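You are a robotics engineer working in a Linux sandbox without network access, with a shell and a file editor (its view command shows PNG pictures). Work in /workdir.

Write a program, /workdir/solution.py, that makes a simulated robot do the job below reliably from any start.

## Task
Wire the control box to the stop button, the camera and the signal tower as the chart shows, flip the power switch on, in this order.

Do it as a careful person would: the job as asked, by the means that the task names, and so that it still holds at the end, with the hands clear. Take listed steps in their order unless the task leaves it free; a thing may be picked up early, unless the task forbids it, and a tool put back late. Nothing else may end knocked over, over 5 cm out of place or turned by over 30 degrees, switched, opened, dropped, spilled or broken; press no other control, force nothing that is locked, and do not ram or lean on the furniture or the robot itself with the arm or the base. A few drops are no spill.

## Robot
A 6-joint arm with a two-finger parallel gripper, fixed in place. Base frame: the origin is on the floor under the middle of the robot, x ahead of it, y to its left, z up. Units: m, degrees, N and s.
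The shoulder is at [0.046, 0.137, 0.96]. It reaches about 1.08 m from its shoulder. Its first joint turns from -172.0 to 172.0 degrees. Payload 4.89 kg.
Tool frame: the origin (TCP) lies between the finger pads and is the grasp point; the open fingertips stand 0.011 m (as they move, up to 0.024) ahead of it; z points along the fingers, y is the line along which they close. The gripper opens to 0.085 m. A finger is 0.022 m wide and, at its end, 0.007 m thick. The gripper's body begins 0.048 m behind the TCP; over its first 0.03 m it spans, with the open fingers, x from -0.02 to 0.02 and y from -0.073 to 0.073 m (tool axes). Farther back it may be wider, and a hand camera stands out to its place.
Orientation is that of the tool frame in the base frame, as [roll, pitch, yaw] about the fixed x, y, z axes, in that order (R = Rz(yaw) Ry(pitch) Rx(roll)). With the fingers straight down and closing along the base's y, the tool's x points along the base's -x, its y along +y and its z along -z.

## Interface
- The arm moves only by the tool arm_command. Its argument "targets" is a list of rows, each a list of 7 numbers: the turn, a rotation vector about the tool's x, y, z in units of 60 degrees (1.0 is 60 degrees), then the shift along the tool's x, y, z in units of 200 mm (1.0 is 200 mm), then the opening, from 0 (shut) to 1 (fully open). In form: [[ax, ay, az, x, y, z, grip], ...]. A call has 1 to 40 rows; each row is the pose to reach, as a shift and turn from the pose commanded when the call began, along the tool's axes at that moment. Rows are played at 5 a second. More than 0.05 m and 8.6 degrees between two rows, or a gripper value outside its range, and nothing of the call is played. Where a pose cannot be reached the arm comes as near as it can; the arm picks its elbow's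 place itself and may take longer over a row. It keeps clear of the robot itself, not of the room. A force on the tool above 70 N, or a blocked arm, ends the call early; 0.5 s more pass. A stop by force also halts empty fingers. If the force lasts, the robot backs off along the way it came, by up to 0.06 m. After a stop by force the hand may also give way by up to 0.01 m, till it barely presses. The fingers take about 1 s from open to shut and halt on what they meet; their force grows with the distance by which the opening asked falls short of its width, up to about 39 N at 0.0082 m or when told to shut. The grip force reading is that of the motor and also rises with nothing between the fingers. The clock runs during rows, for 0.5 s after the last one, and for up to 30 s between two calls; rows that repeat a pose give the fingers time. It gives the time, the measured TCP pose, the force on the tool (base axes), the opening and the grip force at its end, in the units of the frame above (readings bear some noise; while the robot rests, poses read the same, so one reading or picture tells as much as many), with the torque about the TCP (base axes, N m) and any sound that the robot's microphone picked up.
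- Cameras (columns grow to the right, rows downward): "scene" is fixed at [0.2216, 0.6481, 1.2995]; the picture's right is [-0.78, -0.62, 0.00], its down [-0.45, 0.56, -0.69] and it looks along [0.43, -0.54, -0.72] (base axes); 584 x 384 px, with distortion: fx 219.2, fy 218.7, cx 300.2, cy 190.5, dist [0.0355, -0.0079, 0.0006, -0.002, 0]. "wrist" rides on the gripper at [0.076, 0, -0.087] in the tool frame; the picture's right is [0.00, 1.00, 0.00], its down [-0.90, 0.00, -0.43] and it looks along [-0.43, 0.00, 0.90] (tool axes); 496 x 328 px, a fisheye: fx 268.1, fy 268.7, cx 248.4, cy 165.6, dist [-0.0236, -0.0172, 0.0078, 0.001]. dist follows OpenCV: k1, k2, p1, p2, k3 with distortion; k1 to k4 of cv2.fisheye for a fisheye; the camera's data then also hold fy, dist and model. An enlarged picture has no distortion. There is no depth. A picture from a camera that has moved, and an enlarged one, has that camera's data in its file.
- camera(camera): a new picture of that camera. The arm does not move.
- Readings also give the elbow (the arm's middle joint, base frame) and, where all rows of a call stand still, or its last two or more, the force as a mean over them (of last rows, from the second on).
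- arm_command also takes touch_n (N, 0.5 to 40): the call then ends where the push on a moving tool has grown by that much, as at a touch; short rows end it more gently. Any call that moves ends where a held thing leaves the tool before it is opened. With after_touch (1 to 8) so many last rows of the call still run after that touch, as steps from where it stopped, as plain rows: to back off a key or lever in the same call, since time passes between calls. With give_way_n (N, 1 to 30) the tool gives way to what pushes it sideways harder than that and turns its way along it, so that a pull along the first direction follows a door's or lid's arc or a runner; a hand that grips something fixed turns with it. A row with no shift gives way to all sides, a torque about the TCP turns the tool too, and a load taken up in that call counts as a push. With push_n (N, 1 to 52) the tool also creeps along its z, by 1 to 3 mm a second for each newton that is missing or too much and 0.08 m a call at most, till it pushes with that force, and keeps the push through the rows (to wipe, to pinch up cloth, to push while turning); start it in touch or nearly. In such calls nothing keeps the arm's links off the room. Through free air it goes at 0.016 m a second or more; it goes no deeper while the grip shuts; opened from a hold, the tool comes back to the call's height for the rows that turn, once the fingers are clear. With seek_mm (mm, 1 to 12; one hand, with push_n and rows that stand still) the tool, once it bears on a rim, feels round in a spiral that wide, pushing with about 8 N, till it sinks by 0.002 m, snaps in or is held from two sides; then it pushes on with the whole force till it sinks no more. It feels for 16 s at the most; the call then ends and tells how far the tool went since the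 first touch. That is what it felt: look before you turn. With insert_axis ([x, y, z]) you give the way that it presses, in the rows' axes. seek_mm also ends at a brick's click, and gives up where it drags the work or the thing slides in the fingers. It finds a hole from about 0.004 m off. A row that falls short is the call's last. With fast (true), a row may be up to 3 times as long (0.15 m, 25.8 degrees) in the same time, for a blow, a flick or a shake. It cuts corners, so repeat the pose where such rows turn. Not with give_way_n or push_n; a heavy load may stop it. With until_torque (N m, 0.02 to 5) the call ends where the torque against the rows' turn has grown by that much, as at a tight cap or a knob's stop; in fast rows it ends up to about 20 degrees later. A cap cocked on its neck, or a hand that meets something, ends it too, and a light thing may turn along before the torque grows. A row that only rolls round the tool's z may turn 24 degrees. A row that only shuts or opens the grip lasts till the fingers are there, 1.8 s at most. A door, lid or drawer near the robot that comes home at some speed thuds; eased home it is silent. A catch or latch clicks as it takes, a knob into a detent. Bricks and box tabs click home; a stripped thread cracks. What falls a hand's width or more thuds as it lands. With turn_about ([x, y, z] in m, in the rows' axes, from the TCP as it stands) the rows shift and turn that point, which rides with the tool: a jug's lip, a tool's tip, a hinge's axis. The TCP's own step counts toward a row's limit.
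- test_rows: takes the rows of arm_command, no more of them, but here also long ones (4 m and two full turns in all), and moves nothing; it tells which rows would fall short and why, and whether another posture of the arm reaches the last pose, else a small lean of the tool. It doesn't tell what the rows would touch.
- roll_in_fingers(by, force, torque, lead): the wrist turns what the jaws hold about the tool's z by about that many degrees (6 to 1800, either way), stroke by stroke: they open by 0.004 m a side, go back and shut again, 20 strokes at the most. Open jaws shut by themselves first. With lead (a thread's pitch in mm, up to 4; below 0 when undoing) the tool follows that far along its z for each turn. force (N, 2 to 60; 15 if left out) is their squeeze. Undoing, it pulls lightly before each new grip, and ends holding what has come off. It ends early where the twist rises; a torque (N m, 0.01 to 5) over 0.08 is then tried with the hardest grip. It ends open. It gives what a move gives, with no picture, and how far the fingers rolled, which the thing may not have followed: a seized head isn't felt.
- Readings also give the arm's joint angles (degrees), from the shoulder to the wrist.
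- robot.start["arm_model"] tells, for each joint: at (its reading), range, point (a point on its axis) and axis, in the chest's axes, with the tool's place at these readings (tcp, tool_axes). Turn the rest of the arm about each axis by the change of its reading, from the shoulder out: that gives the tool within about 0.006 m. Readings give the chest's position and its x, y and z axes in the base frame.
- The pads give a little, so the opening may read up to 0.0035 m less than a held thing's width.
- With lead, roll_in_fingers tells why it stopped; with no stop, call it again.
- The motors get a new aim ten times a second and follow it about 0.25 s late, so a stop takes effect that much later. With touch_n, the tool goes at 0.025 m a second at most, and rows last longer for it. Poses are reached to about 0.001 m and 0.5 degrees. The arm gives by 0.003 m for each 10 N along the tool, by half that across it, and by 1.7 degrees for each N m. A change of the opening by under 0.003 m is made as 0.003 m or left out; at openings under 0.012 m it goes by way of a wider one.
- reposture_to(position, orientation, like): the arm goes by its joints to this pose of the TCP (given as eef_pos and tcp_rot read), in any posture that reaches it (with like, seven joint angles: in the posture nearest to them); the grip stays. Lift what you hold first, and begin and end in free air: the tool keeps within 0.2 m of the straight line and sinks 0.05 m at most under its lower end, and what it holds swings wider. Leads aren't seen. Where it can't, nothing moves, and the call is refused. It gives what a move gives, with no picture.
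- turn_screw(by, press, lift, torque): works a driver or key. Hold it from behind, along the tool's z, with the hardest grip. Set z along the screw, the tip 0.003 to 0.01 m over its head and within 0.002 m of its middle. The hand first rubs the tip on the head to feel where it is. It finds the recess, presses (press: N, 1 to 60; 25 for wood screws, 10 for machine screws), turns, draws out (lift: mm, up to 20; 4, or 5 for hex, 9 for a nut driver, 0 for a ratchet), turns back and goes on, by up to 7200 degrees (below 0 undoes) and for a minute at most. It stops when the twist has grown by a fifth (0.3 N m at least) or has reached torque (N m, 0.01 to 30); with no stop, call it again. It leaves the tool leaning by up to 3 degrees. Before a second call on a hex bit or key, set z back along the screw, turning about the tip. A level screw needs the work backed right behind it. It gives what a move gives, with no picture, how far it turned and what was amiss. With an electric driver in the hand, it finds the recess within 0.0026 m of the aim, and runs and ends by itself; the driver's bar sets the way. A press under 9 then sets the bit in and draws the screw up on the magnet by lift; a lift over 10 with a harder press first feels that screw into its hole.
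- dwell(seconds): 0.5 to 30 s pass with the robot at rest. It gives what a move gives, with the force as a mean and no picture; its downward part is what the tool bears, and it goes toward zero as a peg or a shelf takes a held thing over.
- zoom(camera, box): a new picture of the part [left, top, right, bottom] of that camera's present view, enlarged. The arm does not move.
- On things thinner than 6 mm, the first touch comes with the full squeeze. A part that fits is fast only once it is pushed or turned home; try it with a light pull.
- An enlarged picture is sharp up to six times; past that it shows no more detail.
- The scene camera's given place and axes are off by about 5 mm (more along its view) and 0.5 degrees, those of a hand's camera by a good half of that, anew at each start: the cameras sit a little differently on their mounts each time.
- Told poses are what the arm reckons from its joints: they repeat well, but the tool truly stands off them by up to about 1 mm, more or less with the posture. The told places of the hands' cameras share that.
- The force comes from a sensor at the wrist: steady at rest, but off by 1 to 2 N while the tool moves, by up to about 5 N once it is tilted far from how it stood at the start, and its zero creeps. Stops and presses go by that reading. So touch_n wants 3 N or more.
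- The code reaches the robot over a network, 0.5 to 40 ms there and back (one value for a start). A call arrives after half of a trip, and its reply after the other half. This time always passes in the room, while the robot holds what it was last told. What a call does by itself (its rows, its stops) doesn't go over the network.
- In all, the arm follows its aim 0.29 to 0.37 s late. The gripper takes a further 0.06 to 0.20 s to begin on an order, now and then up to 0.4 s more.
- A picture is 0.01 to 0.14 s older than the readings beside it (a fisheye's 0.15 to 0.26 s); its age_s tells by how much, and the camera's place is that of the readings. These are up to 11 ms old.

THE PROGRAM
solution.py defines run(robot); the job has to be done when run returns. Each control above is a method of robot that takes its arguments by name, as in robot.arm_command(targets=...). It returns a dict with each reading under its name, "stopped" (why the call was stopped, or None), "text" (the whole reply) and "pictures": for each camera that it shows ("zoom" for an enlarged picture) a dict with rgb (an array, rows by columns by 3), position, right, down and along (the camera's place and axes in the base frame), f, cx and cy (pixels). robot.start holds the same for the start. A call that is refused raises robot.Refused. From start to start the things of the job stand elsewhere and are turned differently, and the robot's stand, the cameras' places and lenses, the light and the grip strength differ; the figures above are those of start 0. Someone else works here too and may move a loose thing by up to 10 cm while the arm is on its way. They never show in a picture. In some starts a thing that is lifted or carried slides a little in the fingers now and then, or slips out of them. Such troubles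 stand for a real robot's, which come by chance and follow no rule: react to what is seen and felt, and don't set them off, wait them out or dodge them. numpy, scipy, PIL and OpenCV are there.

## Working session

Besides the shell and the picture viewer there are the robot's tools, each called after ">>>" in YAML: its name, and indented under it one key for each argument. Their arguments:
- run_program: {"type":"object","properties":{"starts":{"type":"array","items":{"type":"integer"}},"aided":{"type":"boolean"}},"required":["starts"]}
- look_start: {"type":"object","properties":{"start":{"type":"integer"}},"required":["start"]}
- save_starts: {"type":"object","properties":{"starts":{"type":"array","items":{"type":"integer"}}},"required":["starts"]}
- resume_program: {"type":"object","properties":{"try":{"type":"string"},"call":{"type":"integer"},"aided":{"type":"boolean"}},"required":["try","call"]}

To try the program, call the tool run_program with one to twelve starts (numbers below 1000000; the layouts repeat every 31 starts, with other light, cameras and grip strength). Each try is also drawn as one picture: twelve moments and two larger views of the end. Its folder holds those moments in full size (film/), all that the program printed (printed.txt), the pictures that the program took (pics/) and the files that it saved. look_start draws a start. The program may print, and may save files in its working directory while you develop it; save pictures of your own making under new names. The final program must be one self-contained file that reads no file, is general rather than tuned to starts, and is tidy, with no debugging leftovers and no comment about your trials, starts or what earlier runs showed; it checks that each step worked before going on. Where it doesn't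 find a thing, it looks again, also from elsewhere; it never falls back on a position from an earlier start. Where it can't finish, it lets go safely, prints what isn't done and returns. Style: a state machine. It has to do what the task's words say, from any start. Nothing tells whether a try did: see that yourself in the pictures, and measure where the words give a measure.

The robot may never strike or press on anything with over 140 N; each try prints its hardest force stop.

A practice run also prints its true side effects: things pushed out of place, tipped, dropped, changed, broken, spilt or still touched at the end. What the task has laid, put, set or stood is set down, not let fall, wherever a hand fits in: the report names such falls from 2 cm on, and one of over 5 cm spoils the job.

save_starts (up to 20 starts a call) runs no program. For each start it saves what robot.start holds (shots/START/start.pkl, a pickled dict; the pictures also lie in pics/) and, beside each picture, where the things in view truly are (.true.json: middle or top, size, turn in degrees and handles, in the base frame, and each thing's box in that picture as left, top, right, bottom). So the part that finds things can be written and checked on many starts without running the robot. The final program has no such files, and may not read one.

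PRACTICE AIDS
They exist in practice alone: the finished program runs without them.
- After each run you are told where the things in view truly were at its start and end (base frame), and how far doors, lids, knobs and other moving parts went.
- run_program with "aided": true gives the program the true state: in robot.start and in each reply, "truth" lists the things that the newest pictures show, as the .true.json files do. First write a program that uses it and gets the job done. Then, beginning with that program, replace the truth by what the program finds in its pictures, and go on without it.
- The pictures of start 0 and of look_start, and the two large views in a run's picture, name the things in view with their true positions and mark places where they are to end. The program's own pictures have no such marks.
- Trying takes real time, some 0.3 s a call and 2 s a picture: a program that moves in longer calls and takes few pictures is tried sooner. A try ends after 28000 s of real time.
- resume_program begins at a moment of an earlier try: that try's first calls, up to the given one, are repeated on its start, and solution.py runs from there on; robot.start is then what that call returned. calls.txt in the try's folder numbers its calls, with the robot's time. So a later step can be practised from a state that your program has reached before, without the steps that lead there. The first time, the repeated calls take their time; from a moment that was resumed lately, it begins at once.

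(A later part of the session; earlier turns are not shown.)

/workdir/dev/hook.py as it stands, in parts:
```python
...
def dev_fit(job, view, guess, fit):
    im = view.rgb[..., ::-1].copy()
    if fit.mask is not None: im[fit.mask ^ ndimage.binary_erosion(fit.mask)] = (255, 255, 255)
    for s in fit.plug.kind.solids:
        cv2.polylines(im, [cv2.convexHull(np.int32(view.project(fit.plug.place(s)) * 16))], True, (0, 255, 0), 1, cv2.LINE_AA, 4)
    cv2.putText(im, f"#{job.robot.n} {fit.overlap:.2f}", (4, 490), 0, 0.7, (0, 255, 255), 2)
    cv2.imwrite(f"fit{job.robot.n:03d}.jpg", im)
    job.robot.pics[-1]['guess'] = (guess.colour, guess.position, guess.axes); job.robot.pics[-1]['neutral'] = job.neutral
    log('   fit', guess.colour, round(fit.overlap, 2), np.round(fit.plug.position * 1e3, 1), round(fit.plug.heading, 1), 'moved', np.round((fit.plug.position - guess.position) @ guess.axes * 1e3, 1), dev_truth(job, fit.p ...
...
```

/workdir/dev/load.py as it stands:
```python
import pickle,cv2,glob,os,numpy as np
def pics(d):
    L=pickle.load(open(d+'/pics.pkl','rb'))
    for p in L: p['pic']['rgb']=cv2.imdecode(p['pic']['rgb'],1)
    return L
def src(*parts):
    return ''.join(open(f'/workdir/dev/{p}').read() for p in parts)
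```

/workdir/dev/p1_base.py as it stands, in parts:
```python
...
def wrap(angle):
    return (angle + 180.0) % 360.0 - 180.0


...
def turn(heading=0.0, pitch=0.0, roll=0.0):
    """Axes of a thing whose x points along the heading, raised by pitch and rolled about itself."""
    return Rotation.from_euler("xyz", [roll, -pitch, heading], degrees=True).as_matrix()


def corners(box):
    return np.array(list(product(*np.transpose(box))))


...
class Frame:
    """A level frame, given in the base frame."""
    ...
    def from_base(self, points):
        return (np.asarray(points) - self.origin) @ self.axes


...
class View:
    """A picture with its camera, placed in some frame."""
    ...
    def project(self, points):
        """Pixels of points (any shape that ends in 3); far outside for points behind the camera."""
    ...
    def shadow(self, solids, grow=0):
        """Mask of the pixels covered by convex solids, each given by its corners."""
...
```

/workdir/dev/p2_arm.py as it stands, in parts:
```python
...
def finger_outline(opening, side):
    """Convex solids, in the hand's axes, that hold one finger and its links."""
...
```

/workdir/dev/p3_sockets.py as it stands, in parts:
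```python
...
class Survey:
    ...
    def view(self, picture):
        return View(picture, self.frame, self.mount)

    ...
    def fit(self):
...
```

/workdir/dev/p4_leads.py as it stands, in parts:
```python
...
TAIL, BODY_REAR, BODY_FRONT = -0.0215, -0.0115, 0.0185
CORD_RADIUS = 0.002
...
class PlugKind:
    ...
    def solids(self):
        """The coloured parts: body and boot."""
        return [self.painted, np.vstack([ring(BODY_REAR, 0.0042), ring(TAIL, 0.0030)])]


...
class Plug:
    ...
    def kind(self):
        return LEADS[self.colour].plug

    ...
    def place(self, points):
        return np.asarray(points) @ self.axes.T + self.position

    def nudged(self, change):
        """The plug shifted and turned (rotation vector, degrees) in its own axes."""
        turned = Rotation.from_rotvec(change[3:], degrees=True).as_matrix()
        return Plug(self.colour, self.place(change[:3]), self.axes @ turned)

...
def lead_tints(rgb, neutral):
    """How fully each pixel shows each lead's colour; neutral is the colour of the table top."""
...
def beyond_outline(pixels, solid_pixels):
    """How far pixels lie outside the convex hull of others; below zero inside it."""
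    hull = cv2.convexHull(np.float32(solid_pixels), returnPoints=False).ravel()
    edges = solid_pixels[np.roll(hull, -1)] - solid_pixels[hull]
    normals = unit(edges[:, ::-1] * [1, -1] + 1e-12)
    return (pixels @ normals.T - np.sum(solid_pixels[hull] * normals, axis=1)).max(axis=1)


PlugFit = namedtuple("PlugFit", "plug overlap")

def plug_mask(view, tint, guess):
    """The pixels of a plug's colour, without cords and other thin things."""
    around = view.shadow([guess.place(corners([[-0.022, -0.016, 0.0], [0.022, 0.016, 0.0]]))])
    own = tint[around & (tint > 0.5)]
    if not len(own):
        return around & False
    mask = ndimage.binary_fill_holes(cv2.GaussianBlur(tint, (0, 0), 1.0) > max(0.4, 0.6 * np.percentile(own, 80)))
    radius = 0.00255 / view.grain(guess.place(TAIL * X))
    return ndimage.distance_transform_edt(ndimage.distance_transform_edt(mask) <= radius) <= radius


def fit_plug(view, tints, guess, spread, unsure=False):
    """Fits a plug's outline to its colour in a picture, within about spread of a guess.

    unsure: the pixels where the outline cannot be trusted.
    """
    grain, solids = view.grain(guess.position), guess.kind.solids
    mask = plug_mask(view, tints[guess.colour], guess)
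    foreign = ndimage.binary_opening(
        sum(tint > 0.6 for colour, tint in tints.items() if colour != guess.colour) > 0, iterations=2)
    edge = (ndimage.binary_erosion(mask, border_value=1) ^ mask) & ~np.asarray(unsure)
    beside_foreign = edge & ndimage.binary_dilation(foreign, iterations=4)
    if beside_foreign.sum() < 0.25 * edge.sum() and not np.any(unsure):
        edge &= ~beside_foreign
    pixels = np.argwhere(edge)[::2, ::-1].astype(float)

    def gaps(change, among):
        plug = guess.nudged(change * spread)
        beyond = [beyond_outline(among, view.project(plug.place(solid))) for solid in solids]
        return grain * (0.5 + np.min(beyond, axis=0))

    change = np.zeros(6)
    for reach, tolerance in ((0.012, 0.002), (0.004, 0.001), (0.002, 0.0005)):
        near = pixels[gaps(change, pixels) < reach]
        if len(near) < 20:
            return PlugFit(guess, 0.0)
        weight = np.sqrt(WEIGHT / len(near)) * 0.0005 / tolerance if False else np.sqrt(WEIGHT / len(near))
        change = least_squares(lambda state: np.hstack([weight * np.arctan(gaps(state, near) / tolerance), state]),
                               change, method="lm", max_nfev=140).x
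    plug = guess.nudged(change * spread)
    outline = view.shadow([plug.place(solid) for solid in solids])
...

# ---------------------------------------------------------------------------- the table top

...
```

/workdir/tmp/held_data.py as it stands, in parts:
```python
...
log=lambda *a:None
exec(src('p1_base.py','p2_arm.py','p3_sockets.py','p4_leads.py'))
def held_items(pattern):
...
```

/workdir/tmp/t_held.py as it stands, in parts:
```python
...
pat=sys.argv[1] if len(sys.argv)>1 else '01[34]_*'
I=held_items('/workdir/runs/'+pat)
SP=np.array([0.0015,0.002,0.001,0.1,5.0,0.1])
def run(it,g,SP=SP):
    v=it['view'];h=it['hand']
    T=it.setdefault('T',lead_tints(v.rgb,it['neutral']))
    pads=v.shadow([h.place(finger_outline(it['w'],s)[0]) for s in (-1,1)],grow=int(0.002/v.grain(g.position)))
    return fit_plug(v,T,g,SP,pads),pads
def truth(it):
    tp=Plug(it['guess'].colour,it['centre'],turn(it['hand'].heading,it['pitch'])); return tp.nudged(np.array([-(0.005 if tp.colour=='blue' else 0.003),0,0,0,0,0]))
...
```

View /workdir/tmp/a.png

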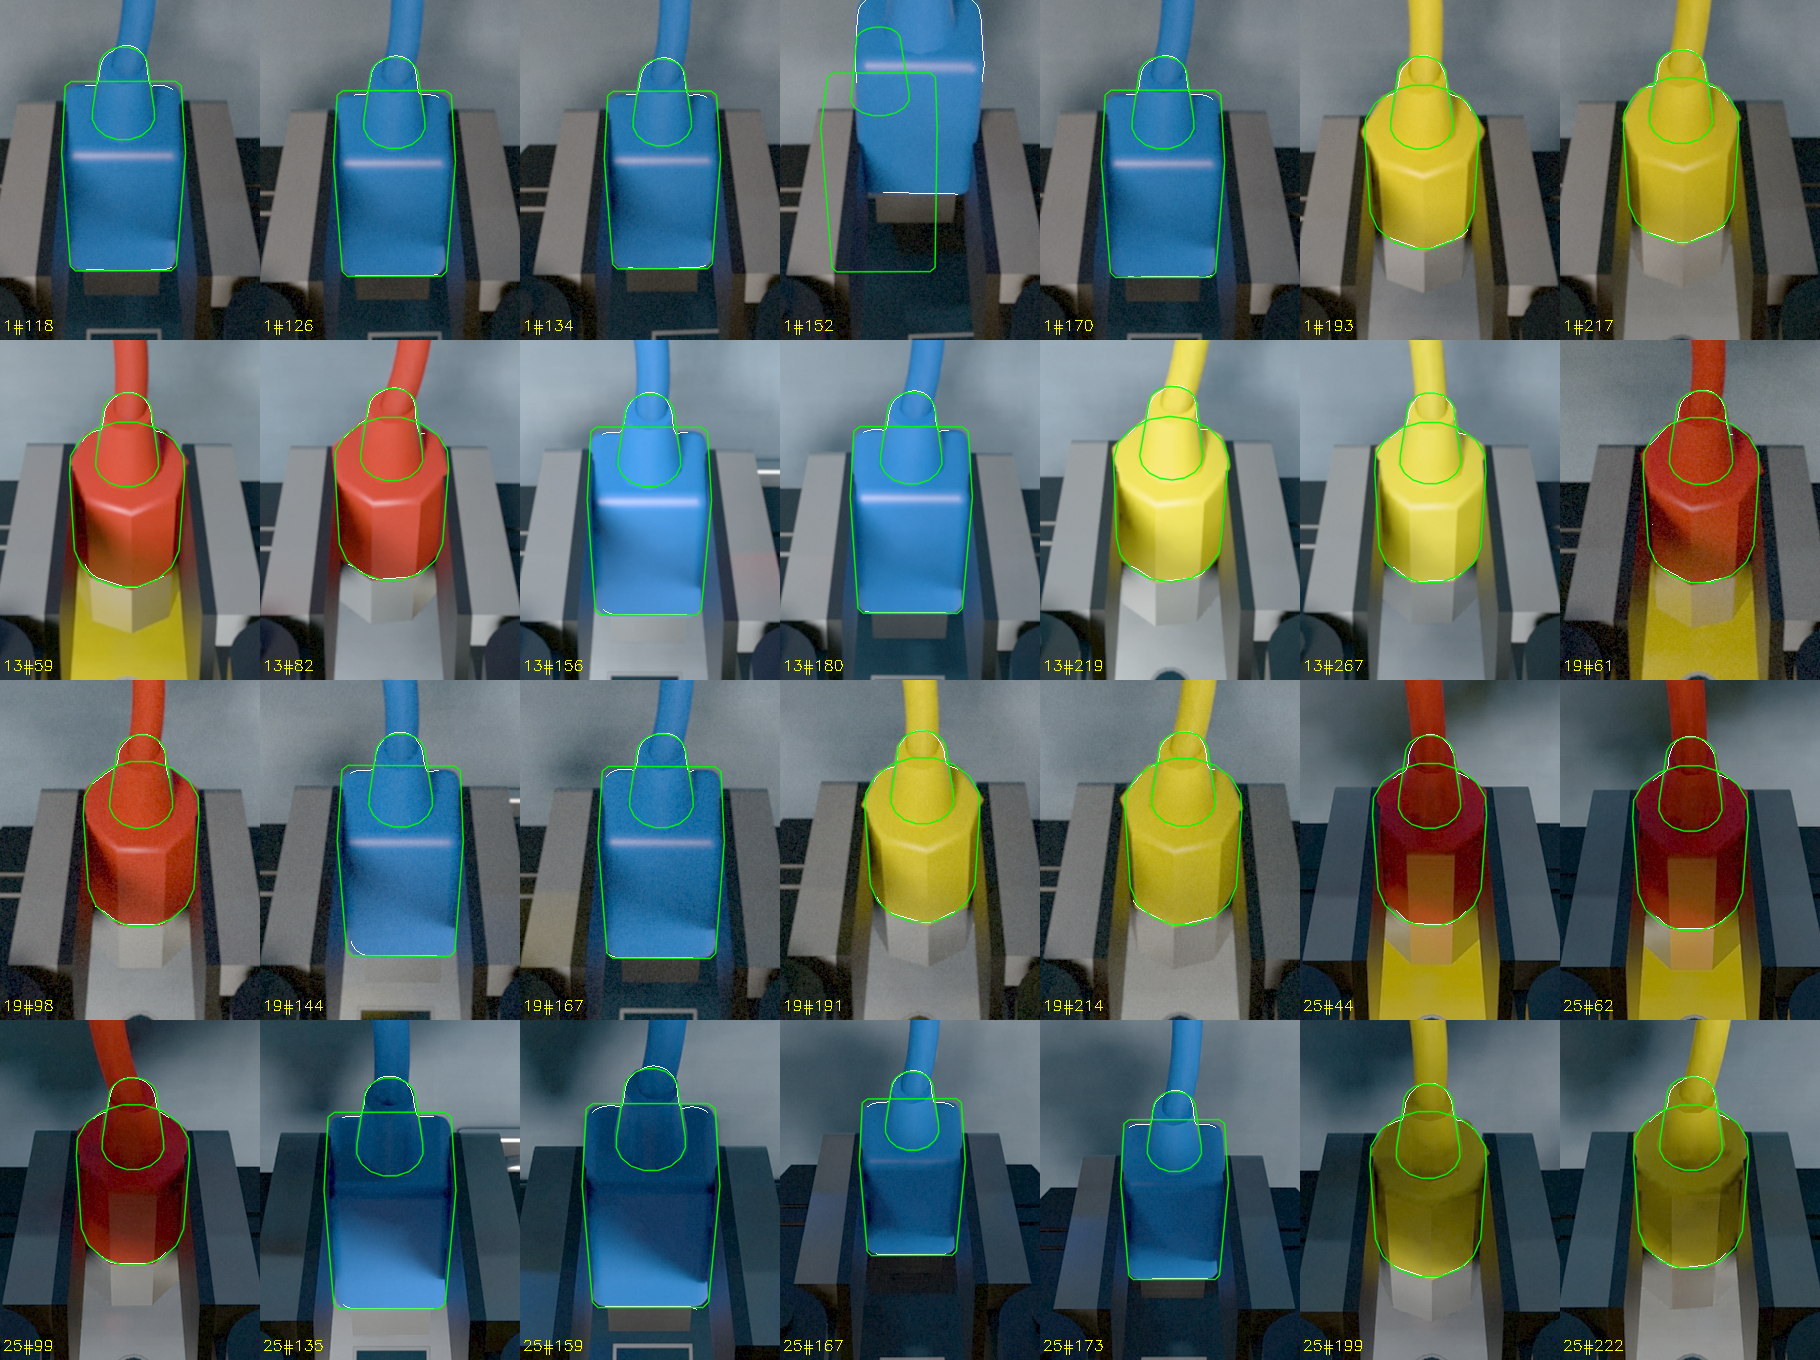

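```bash
cd /workdir && sed -i 's/ring(TAIL, 0.0030)\])\]/ring(TAIL - 0.0004, 0.0030)])]/' dev/p4_leads.py && cat > tmp/t_slide.py <<'E'
import sys;sys.path[:0]=['/workdir/tmp']
from t_held import *
I=[it for it in I if it['name'][:3]=='014' and '#152' not in it['name']][::2]
base=[run(it,Plug(it['guess'].colour,truth(it).position,turn(it['hand'].heading,truth(it).pitch)))[0].plug for it in I]
for SP in (np.array([0.0015,0.002,0.001,0.1,5.0,0.1]),np.array([0.002,0.002,0.002,0.1,8.0,0.1])):
  print(SP)
  for dx,dz,dp in [(0,0,0),(3,0,0),(-3,0,0),(6,0,0),(0,3,0),(0,-3,0),(0,6,0),(0,0,10),(0,0,-10),(0,0,20),(0,0,-20),(3,3,-10),(0,10,0)]:
    E=[];O=[];M=[]
    for it,b in zip(I,base):
        g=b.nudged(np.array([dx/1e3,0,dz/1e3,0,-dp,0]))
        f,_=run(it,g,SP)
        E.append([*((f.plug.tip-b.tip)@turn(b.heading)*1e3),f.plug.pitch-b.pitch]);O.append(f.overlap);M.append(np.linalg.norm(f.plug.tip-g.tip)*1e3)
    E=np.array(E);print((dx,dz,dp),'mean',np.round(E.mean(0),1),'max',np.round(abs(E).max(0),1),'ov',np.round([min(O),np.median(O)],2),'moved',np.round([min(M),max(M)],1))
E
python3 tmp/t_slide.py
cat > tmp/t_lying.py <<'E'
import sys,glob,pickle,time;sys.path[:0]=['/workdir/dev','/workdir/tmp']
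from load import *
log=lambda *a:None
exec(src('p1_base.py','p2_arm.py','p3_sockets.py','p4_leads.py'))
pat=sys.argv[1]; which=sys.argv[2]
LY=np.array([0.010,0.010,0.001,3.0,4.0,15.0]);SE=np.array([0.004,0.001,0.0003,1.0,1.0,1.0])
ims=[]
for d in sorted(glob.glob('/workdir/runs/'+pat)):
    P=pickle.load(open(d+'/pics.pkl','rb')); o,yaw,m=pickle.load(open(d+'/sv.pkl','rb'));F=Frame(o,yaw)
    for p in P:
        if 'guess' not in p or p['w']<0.02: continue
        g=Plug(*p['guess']); seated=g.position[2]>0.03
        if seated!=(which=='seated'): continue
        v=View({**p['pic'],'rgb':cv2.imdecode(p['pic']['rgb'],1)},F,m)
        t=time.time();f=fit_plug(v,lead_tints(v.rgb,p['neutral']),g,SE if seated else LY);t=time.time()-t
        s=''
        L=[t for t in p['truth'] or [] if t['name']==g.colour+' plug']
        if L:
            tr=min(L,key=lambda t:np.linalg.norm(F.from_base(t['centre'])-g.position))
            c=f.plug.place(X*(0.005 if g.colour=='blue' else 0.003))
            s=f"{np.round((c-F.from_base(tr['centre']))@turn(f.plug.heading)*1e3,1)} dh={(wrap(f.plug.heading-tr['yaw']-90+yaw)+90)%180-90:.1f} dp={f.plug.pitch-tr['tilt']+90:.1f}"
        print(d[-7:],p['n'],g.colour,f"{t:.1f}s {f.overlap:.2f}",'moved',np.round((f.plug.position-g.position)@g.axes*1e3,1),s)
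        im=np.ascontiguousarray(((v.rgb[...,::-1]/255.)**0.7*255).astype(np.uint8)); mk=fit_plug.mask
        im[mk^ndimage.binary_erosion(mk)]=255
        for s in g.kind.solids: cv2.polylines(im,[cv2.convexHull(np.int32(v.project(f.plug.place(s))*16))],True,(0,255,0),1,cv2.LINE_AA,4)
        cv2.putText(im,d[-2:]+'#%d %.2f'%(p['n'],f.overlap),(2,480),0,1,(0,255,255),2); ims.append((f.overlap,cv2.resize(im,(248,248),interpolation=cv2.INTER_AREA)))
ims=[im for _,im in sorted(ims,key=lambda a:a[0])[:18]]
while len(ims)%6: ims.append(ims[0]*0)
cv2.imwrite('/workdir/tmp/a.png',np.vstack([np.hstack(ims[i:i+6]) for i in range(0,len(ims),6)]))
E
python3 tmp/t_lying.py '014_*' seated; python3 tmp/t_lying.py '014_*' lying
```

```text
[1.5e-03 2.0e-03 1.0e-03 1.0e-01 5.0e+00 1.0e-01]
(0, 0, 0) mean [ 0.3  0.  -0.1  0.2] max [0.4 0.2 0.2 0.6] ov [0.97 0.98] moved [0.  0.5]
(3, 0, 0) mean [ 1.7  0.  -0.4  1.4] max [1.9 0.2 0.9 2.1] ov [0.98 0.98] moved [1.2 1.7]
(-3, 0, 0) mean [-1.1  0.   0.3 -0.8] max [1.4 0.4 0.5 1.5] ov [0.97 0.98] moved [1.6 2.1]
(6, 0, 0) mean [ 3.   0.  -0.7  2.5] max [3.3 0.3 1.6 3.5] ov [0.98 0.98] moved [2.9 3.5]
(0, 3, 0) mean [-1.7  0.   0.5 -1.2] max [1.9 0.3 0.9 1.8] ov [0.97 0.98] moved [2.9 3.2]
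(0, -3, 0) mean [ 2.3  0.  -0.6  1.9] max [2.5 0.2 1.2 2.4] ov [0.98 0.98] moved [3.2 3.5]
(0, 6, 0) mean [-3.8 -0.   1.2 -2.6] max [4.1 0.4 1.9 3.2] ov [0.96 0.97] moved [5.9 6.4]
(0, 0, 10) mean [0.5 0.  0.1 0.9] max [0.8 0.2 0.3 1.4] ov [0.97 0.98] moved [4.6 5.7]
(0, 0, -10) mean [ 0.   0.  -0.2 -0.3] max [0.4 0.3 0.4 0.8] ov [0.98 0.98] moved [4.5 5.4]
(0, 0, 20) mean [-0.1  0.   4.2 10. ] max [ 1.2  0.9 10.1 22.4] ov [0.86 0.97] moved [ 0.9 11.2]
(0, 0, -20) mean [-0.3 -0.  -0.2 -0.7] max [0.6 0.2 0.4 1.4] ov [0.98 0.98] moved [ 9.1 10.9]
(3, 3, -10) mean [-0.4  0.   0.  -0.6] max [0.8 0.2 0.2 1. ] ov [0.98 0.98] moved [3.2 4. ]
(0, 10, 0) mean [-5.1 -0.1 13.6 11.6] max [ 6.1  0.4 14.8 12.7] ov [0.74 0.77] moved [5.7 7. ]
[2.e-03 2.e-03 2.e-03 1.e-01 8.e+00 1.e-01]
(0, 0, 0) mean [ 0.7  0.  -0.2  0.5] max [0.9 0.2 0.5 0.9] ov [0.98 0.98] moved [0. 1.]
(3, 0, 0) mean [ 2.3  0.  -0.6  2. ] max [2.9 0.2 1.4 2.5] ov [0.98 0.98] moved [0.8 1.5]
(-3, 0, 0) mean [-1.   0.1  0.3 -0.8] max [1.6 0.4 0.5 1.6] ov [0.97 0.98] moved [1.4 2.5]
(6, 0, 0) mean [ 3.9  0.  -1.   3.3] max [4.8 0.3 2.3 4.1] ov [0.98 0.98] moved [1.9 3.1]
(0, 3, 0) mean [-0.4  0.   0.1 -0.3] max [1.  0.3 0.3 1.1] ov [0.97 0.98] moved [2.8 3.2]
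(0, -3, 0) mean [ 1.8  0.  -0.5  1.6] max [2.4 0.2 1.1 2.1] ov [0.98 0.98] moved [3.  3.4]
(0, 6, 0) mean [-1.5 -0.   0.5 -1.1] max [1.9 0.3 0.7 1.3] ov [0.97 0.98] moved [5.6 6.1]
(0, 0, 10) mean [ 1.   0.  -0.2  1. ] max [1.4 0.2 0.6 1.6] ov [0.98 0.98] moved [4.8 6.2]
(0, 0, -10) mean [ 0.5  0.  -0.2  0.2] max [0.8 0.3 0.4 0.6] ov [0.98 0.98] moved [4.5 5.4]
(0, 0, 20) mean [0.5 0.3 2.4 7.1] max [ 4.   4.5 12.4 28.4] ov [0.63 0.98] moved [ 2.  11.8]
(0, 0, -20) mean [ 0.3 -0.  -0.2 -0. ] max [0.6 0.2 0.4 0.8] ov [0.98 0.98] moved [ 9.3 10.9]
(3, 3, -10) mean [ 1.   0.  -0.4  0.6] max [1.3 0.2 0.7 1. ] ov [0.98 0.98] moved [2.  2.7]
(0, 10, 0) mean [-3.1 -0.   0.9 -2.3] max [3.8 0.3 1.8 2.9] ov [0.96 0.98] moved [ 9.4 10.1]
_start1 60 red 0.1s 0.99 moved [ 0.9 -0.3 -0. ] [ 1.3 -0.4 -1.1] dh=-0.8 dp=2.0
_start1 83 red 0.1s 0.97 moved [ 1.3  0.5 -0. ] [ 0.3 -0.8  0. ] dh=-0.5 dp=-0.0
_start1 106 blue 0.1s 0.93 moved [-0.5  0.6 -0. ] [-0.4 -0.8  1. ] dh=0.2 dp=-1.8
_start1 181 blue 0.1s 0.94 moved [-0.7  0.2 -0.1] [ 0.5 -0.9 -0. ] dh=-0.5 dp=0.4
_start1 205 yellow 0.1s 0.95 moved [1.4 0.2 0. ] [ 1.5 -0.9 -0.9] dh=-0.2 dp=2.0
_start1 228 yellow 0.1s 0.96 moved [1.  0.2 0. ] [ 0.  -1.1  0.1] dh=-0.2 dp=-1.0
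start13 70 red 0.1s 0.98 moved [1.4 0.4 0. ] [ 1.3 -0.3 -1.1] dh=-0.4 dp=2.9
start13 94 red 0.1s 0.97 moved [ 1.3  1.  -0. ] [-0.2  0.1 -0.1] dh=0.8 dp=0.8
start13 168 blue 0.1s 0.94 moved [ 0.6  0.8 -0. ] [-0.  -0.3 -0.2] dh=0.1 dp=-0.2
start13 193 blue 0.1s 0.88 moved [1.3 0.5 0. ] [ 0.5 -0.6 -1. ] dh=-0.0 dp=2.2
start13 233 yellow 0.1s 0.96 moved [ 1.8  1.4 -0. ] [ 0.8 -0.7 -1.1] dh=1.9 dp=2.7
start13 278 yellow 0.1s 0.97 moved [ 1.8  1.1 -0. ] [ 1.   0.1 -1. ] dh=-1.6 dp=2.8
start19 72 red 0.1s 0.99 moved [0.3 0.1 0. ] [-0.   0.8  0.3] dh=-0.9 dp=-0.7
start19 109 red 0.1s 0.96 moved [ 1.2  0.7 -0. ] [1.  1.5 0.1] dh=-0.1 dp=0.9
start19 155 blue 0.1s 0.93 moved [ 0.1  0.8 -0. ] [0.9 1.5 0.1] dh=-0.0 dp=-0.4
start19 179 blue 0.1s 0.89 moved [0.9 0.7 0. ] [1.7 1.3 0.4] dh=-0.6 dp=0.3
start19 202 yellow 0.1s 0.96 moved [0.5 0.8 0. ] [ 1.2  1.5 -0.6] dh=0.4 dp=1.7
start19 226 yellow 0.1s 0.96 moved [-0.5  1.  -0. ] [-0.5  1.6  0.2] dh=-0.1 dp=-1.0
start25 73 red 0.1s 0.98 moved [ 1.  -0.1  0. ] [ 2.  -1.3 -0.9] dh=-2.0 dp=3.1
start25 109 red 0.1s 0.97 moved [ 0.1  0.3 -0. ] [ 1.3 -1.  -1. ] dh=3.7 dp=1.9
start25 147 blue 0.1s 0.96 moved [ 1.   0.1 -0. ] [ 1.1 -0.8 -0.1] dh=-0.9 dp=0.8
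start25 187 blue 0.1s 0.90 moved [1.4 0.6 0. ] [ 1.  -0.5  0.3] dh=0.7 dp=1.3
start25 210 yellow 0.1s 0.95 moved [1.1 0.2 0. ] [ 0.4 -1.3 -0.9] dh=-0.2 dp=1.9
start25 234 yellow 0.1s 0.98 moved [1.1 0.5 0. ] [-0.2  0.4  0.1] dh=0.0 dp=0.1
_start1 25 blue 0.1s 0.97 moved [-3.4  0.5  0.1] [0.7 0.4 0.7] dh=-0.5 dp=0.3
_start1 39 red 0.1s 0.95 moved [-4.9  1.   0.3] [-0.1  0.3 -0.2] dh=0.1 dp=0.5
_start1 64 red 0.1s 0.97 moved [-1.   0.8  0.4] [ 0.9 -0.2 -0.1] dh=-1.4 dp=0.7
_start1 87 blue 0.1s 0.95 moved [ 2.6 -0.5 -0.2] [-0.5 -0.1  0.4] dh=-0.7 dp=-0.5
_start1 110 blue 0.1s 0.97 moved [-6.4 -0.7  0.2] [ 0.8 -0.1  0.9] dh=-0.6 dp=1.2
_start1 162 blue 0.1s 0.96 moved [-1.2  2.4 -0.2] [-0.2 -1.1  0.3] dh=-0.7 dp=-0.6
_start1 185 yellow 0.1s 0.96 moved [-2.1 -0.9  0.5] [-0.2 -0.4  0. ] dh=-0.3 dp=1.2
_start1 209 yellow 0.1s 0.95 moved [-8.3  2.9  0.4] [ 0.5  0.6 -0.1] dh=1.7 dp=1.2
start13 25 blue 0.1s 0.96 moved [ 0.6 -0.   0.1] [ 4.2 -0.3 -4.2] dh=-0.7 dp=1.9
start13 37 blue 0.1s 0.96 moved [-3.5 -0.9  0. ] [ 1.3 -0.6 -0.6] dh=-0.4 dp=2.0
start13 51 red 0.1s 0.96 moved [-5.3  1.5  0.4] [-1.   1.5 -0.2] dh=-0.4 dp=0.6
start13 74 red 0.1s 0.96 moved [0.7 0.7 0.3] [ 1.5  0.8 -0.3] dh=0.8 dp=0.4
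start13 98 yellow 0.1s 0.95 moved [-6.1  1.1  0.3] [ 1.5 -0.7 -0.3] dh=-1.1 dp=0.9
start13 134 yellow 0.1s 0.95 moved [-1.8 -1.2  0.2] [ 1.8 -0.9 -0.4] dh=-0.7 dp=0.4
start13 148 blue 0.1s 0.94 moved [ 2.7  1.5 -0.3] [-0.9  1.4  0.1] dh=0.7 dp=-1.0
start13 172 blue 0.2s 0.93 moved [-6.  -0.7  0. ] [ 0.7 -0.4  0.6] dh=0.2 dp=1.5
start13 197 yellow 0.1s 0.96 moved [2.  2.7 0.1] [ 0.4  1.9 -0.5] dh=-0.1 dp=0.9
start13 211 yellow 0.1s 0.94 moved [-5.1 -1.4  0.3] [ 1.2  0.  -0.4] dh=-0.9 dp=0.6
start13 259 yellow 0.1s 0.47 moved [-1.7  1.2 -0.1] [-0.3  1.8 -0.6] dh=-0.7 dp=1.8
start19 25 yellow 0.1s 0.97 moved [-6.2 -0.  -0. ] [0.1 2.2 0.6] dh=0.0 dp=0.7
start19 39 blue 0.1s 0.96 moved [-2.6 -1.1 -0.2] [-0.2  2.3  0.5] dh=-0.2 dp=-0.4
start19 53 red 0.1s 0.96 moved [-5.4  0.9  0.1] [ 1.2  0.9 -0.2] dh=1.3 dp=2.0
start19 76 red 0.1s 0.94 moved [0.9 1.2 0.2] [ 0.5  2.1 -1.3] dh=0.8 dp=2.5
start19 90 red 0.1s 0.97 moved [ 0.9  1.  -0.2] [0.3 1.6 0.4] dh=0.2 dp=0.2
start19 113 yellow 0.1s 0.97 moved [0.6 2.1 0.3] [ 0.9  0.4 -0.1] dh=1.4 dp=1.6
start19 122 yellow 0.1s 0.97 moved [0.6 2.1 0.3] [ 0.9  0.4 -0.1] dh=1.5 dp=0.7
start19 136 blue 0.1s 0.95 moved [-1.3  1.9 -0.2] [0.5 1.1 0.3] dh=0.3 dp=-0.8
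start19 159 blue 0.1s 0.97 moved [-5.3 -1.1  0.1] [0.  2.3 0.7] dh=-0.7 dp=-0.4
start19 183 yellow 0.1s 0.96 moved [-1.6  2.   0.5] [0.  0.8 0.1] dh=1.0 dp=1.0
start19 206 yellow 0.1s 0.95 moved [-5.8 -0.2  0.2] [ 0.3  1.9 -0.2] dh=0.8 dp=0.9
start25 36 red 0.1s 0.98 moved [-5.1 -0.7  0.2] [-0.2 -0.7 -0.3] dh=0.1 dp=1.4
start25 54 red 0.1s 0.97 moved [-2.  -0.8 -0.1] [ 0.1 -1.4  0.4] dh=0.1 dp=1.0
start25 77 red 0.1s 0.95 moved [ 0.2 -0.   0.2] [ 1.4  1.1 -0.4] dh=0.9 dp=-0.5
start25 91 red 0.1s 0.98 moved [ 1.7 -0.7  0.2] [ 1.5  0.2 -0.4] dh=0.7 dp=0.0
start25 113 yellow 0.1s 0.97 moved [-12.    1.2   0.1] [ 1.  -0.2  0.6] dh=-0.4 dp=1.0
start25 127 blue 0.1s 0.94 moved [ 0.7 -1.9 -0.2] [-1.4  0.5  0.2] dh=-0.3 dp=-1.2
start25 151 blue 0.1s 0.97 moved [-5.9  1.5 -0.3] [1.4 0.  0.1] dh=-0.1 dp=-1.5
start25 191 yellow 0.1s 0.96 moved [ 0.3 -1.3  0.4] [-0.9 -0.5 -0.1] dh=0.0 dp=1.0
start25 214 yellow 0.1s 0.95 moved [-10.3   0.5   0.4] [ 0.5  0.4 -0.2] dh=1.2 dp=-0.4
```

View /workdir/tmp/a.png

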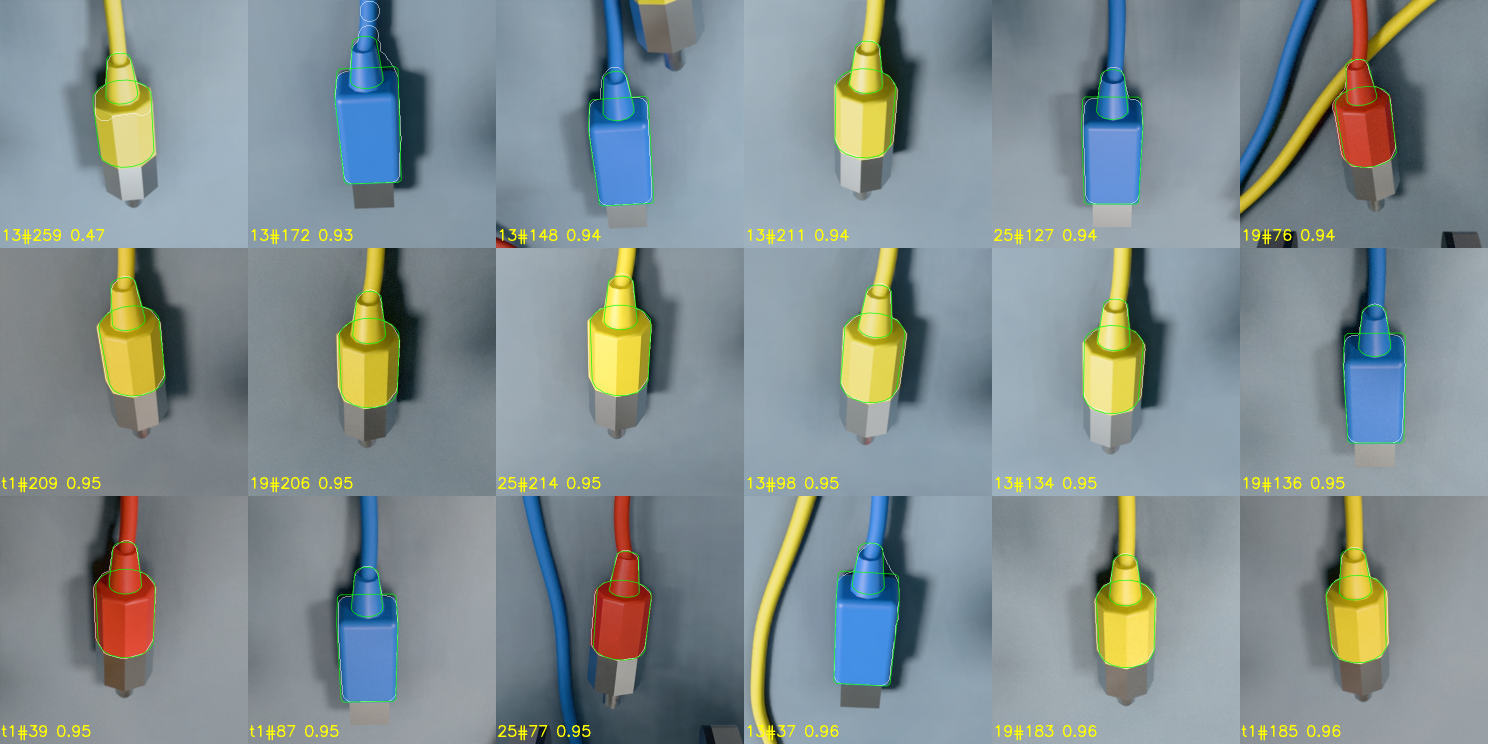

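```bash
cd /workdir && python3 - <<'E'
s=open('dev/p4_leads.py').read()
a=s.index('def plug_mask'); b=s.index('# ---------------------------------------------------------------------------- the table top')
new='''def plug_mask(view, tint, guess):
    """The pixels of a plug's colour, glossy ones too, without cords and other thin things."""
    tint, value = cv2.GaussianBlur(tint, (0, 0), 1.0), cv2.blur(view.rgb, (3, 3)).max(axis=2)
    own = (tint > 0.5) & view.shadow([guess.place(corners([[-0.022, -0.016, 0.0], [0.022, 0.016, 0.0]]))])
    if not own.any():
        return own
    full = np.percentile(tint[own], 80)
    bright = value > 0.9 * np.median(value[own & (tint >= full)])
    mask = ndimage.binary_fill_holes(tint > np.where(bright, 0.22, 0.6) * full)
    radius = (CORD_RADIUS + 0.00055) / view.grain(guess.place(TAIL * X))
    return ndimage.distance_transform_edt(ndimage.distance_transform_edt(mask) <= radius) <= radius


def fit_plug(view, tints, guess, spread, pads=()):
    """Fits a plug's outline to its colour in a picture, within about spread of a guess.

    pads: the solids that hold the plug; they mirror its colour, so the outline there is left out.
    """
    grain, solids = view.grain(guess.position), guess.kind.solids
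    mask = plug_mask(view, tints[guess.colour], guess)
    unsure = view.shadow(pads, grow=int(0.002 / grain))
    foreign = ndimage.binary_opening(
        sum(tint > 0.6 for colour, tint in tints.items() if colour != guess.colour) > 0, iterations=2)
    edge = (ndimage.binary_erosion(mask, border_value=1) ^ mask) & ~unsure
    beside_foreign = edge & ndimage.binary_dilation(foreign, iterations=4)
    if not pads and beside_foreign.sum() < 0.25 * edge.sum():
        edge &= ~beside_foreign
    pixels = np.argwhere(edge)[::2, ::-1].astype(float)

    def gaps(change, among):
        plug = guess.nudged(change * spread)
        beyond = [beyond_outline(among, view.project(plug.place(solid))) for solid in solids]
        return grain * (0.5 + np.min(beyond, axis=0))

    def misses(change, among, tolerance):
        return np.hstack([np.sqrt(40.0 / len(among)) * np.arctan(gaps(change, among) / tolerance), change])

    change = np.zeros(6)
    for reach, tolerance in ((0.012, 0.002), (0.004, 0.001), (0.002, 0.0005)):
        near = pixels[gaps(change, pixels) < reach]
        if len(near) < 20:
            return PlugFit(guess, 0.0)
        change = least_squares(misses, change, args=(near, tolerance), method="lm", max_nfev=140).x
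    plug = guess.nudged(change * spread)
    outline = view.shadow([plug.place(solid) for solid in solids])
    judged = ndimage.binary_dilation(outline, iterations=int(0.003 / grain)) & ~foreign & ~unsure
    fit_plug.mask = mask  # dev
    return PlugFit(plug, (mask & outline & judged).sum() / max(1, ((mask | outline) & judged).sum()))


'''
open('dev/p4_leads.py','w').write(s[:a]+new+s[b:])
s=open('tmp/t_held.py').read()
s=s.replace("return fit_plug(v,T,g,SP,pads),pads","return fit_plug(v,T,g,SP,[h.place(finger_outline(it['w'],s)[0]) for s in (-1,1)]),pads").replace("SP=np.array([0.0015,0.002,0.001,0.1,5.0,0.1])","SP=np.array([0.0015,0.002,0.0015,0.1,7.0,0.1])")
open('tmp/t_held.py','w').write(s)
s=open('dev/hook.py').read()
s=s.replace("    if fit.mask is not None: im[fit.mask ^ ndimage.binary_erosion(fit.mask)] = (255, 255, 255)\n","    m = getattr(fit_plug, 'mask', None)\n    if m is not None and fit.overlap: im[m ^ ndimage.binary_erosion(m)] = (255, 255, 255)\n")
open('dev/hook.py','w').write(s)
E
python3 tmp/t_held.py '014_*' | awk '{print $1,$2,$5,$(NF-6),$(NF-5),$(NF-4),$(NF-3),$(NF-2),$NF}' | column -t; python3 tmp/t_lying.py '014_*' lying | awk '{print $5}' | sort | head -4 | xargs;  python3 tmp/t_lying.py '014_*' seated | awk '{print $3,$5,$7,$8}' | xargs
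```

```text
0.92 0.93 0.93 0.93
red 0.98 [ 0.9 red 0.97 [ 1.3 blue 0.94 [-0.3 0.6 blue 0.94 [-0.6 0.2 yellow 0.95 [1.4 0.2 yellow 0.96 [1. 0.5 red 0.98 [1.5 0.3 red 0.97 [ 1.3 blue 0.95 [ 0.6 blue 0.88 [1.3 0.5 yellow 0.96 [ 1.9 yellow 0.97 [ 1.8 red 0.99 [0.4 0.2 red 0.97 [1.3 0.6 blue 0.95 [ 0.1 blue 0.89 [0.9 1.1 yellow 0.96 [0.6 0.9 yellow 0.96 [-0.4 1. red 0.98 [ 1.1 red 0.97 [ 0.2 blue 0.96 [ 1. blue 0.90 [1.4 0.6 yellow 0.95 [1.1 0.2 yellow 0.98 [1.1 0.5bash: column: command not found
```

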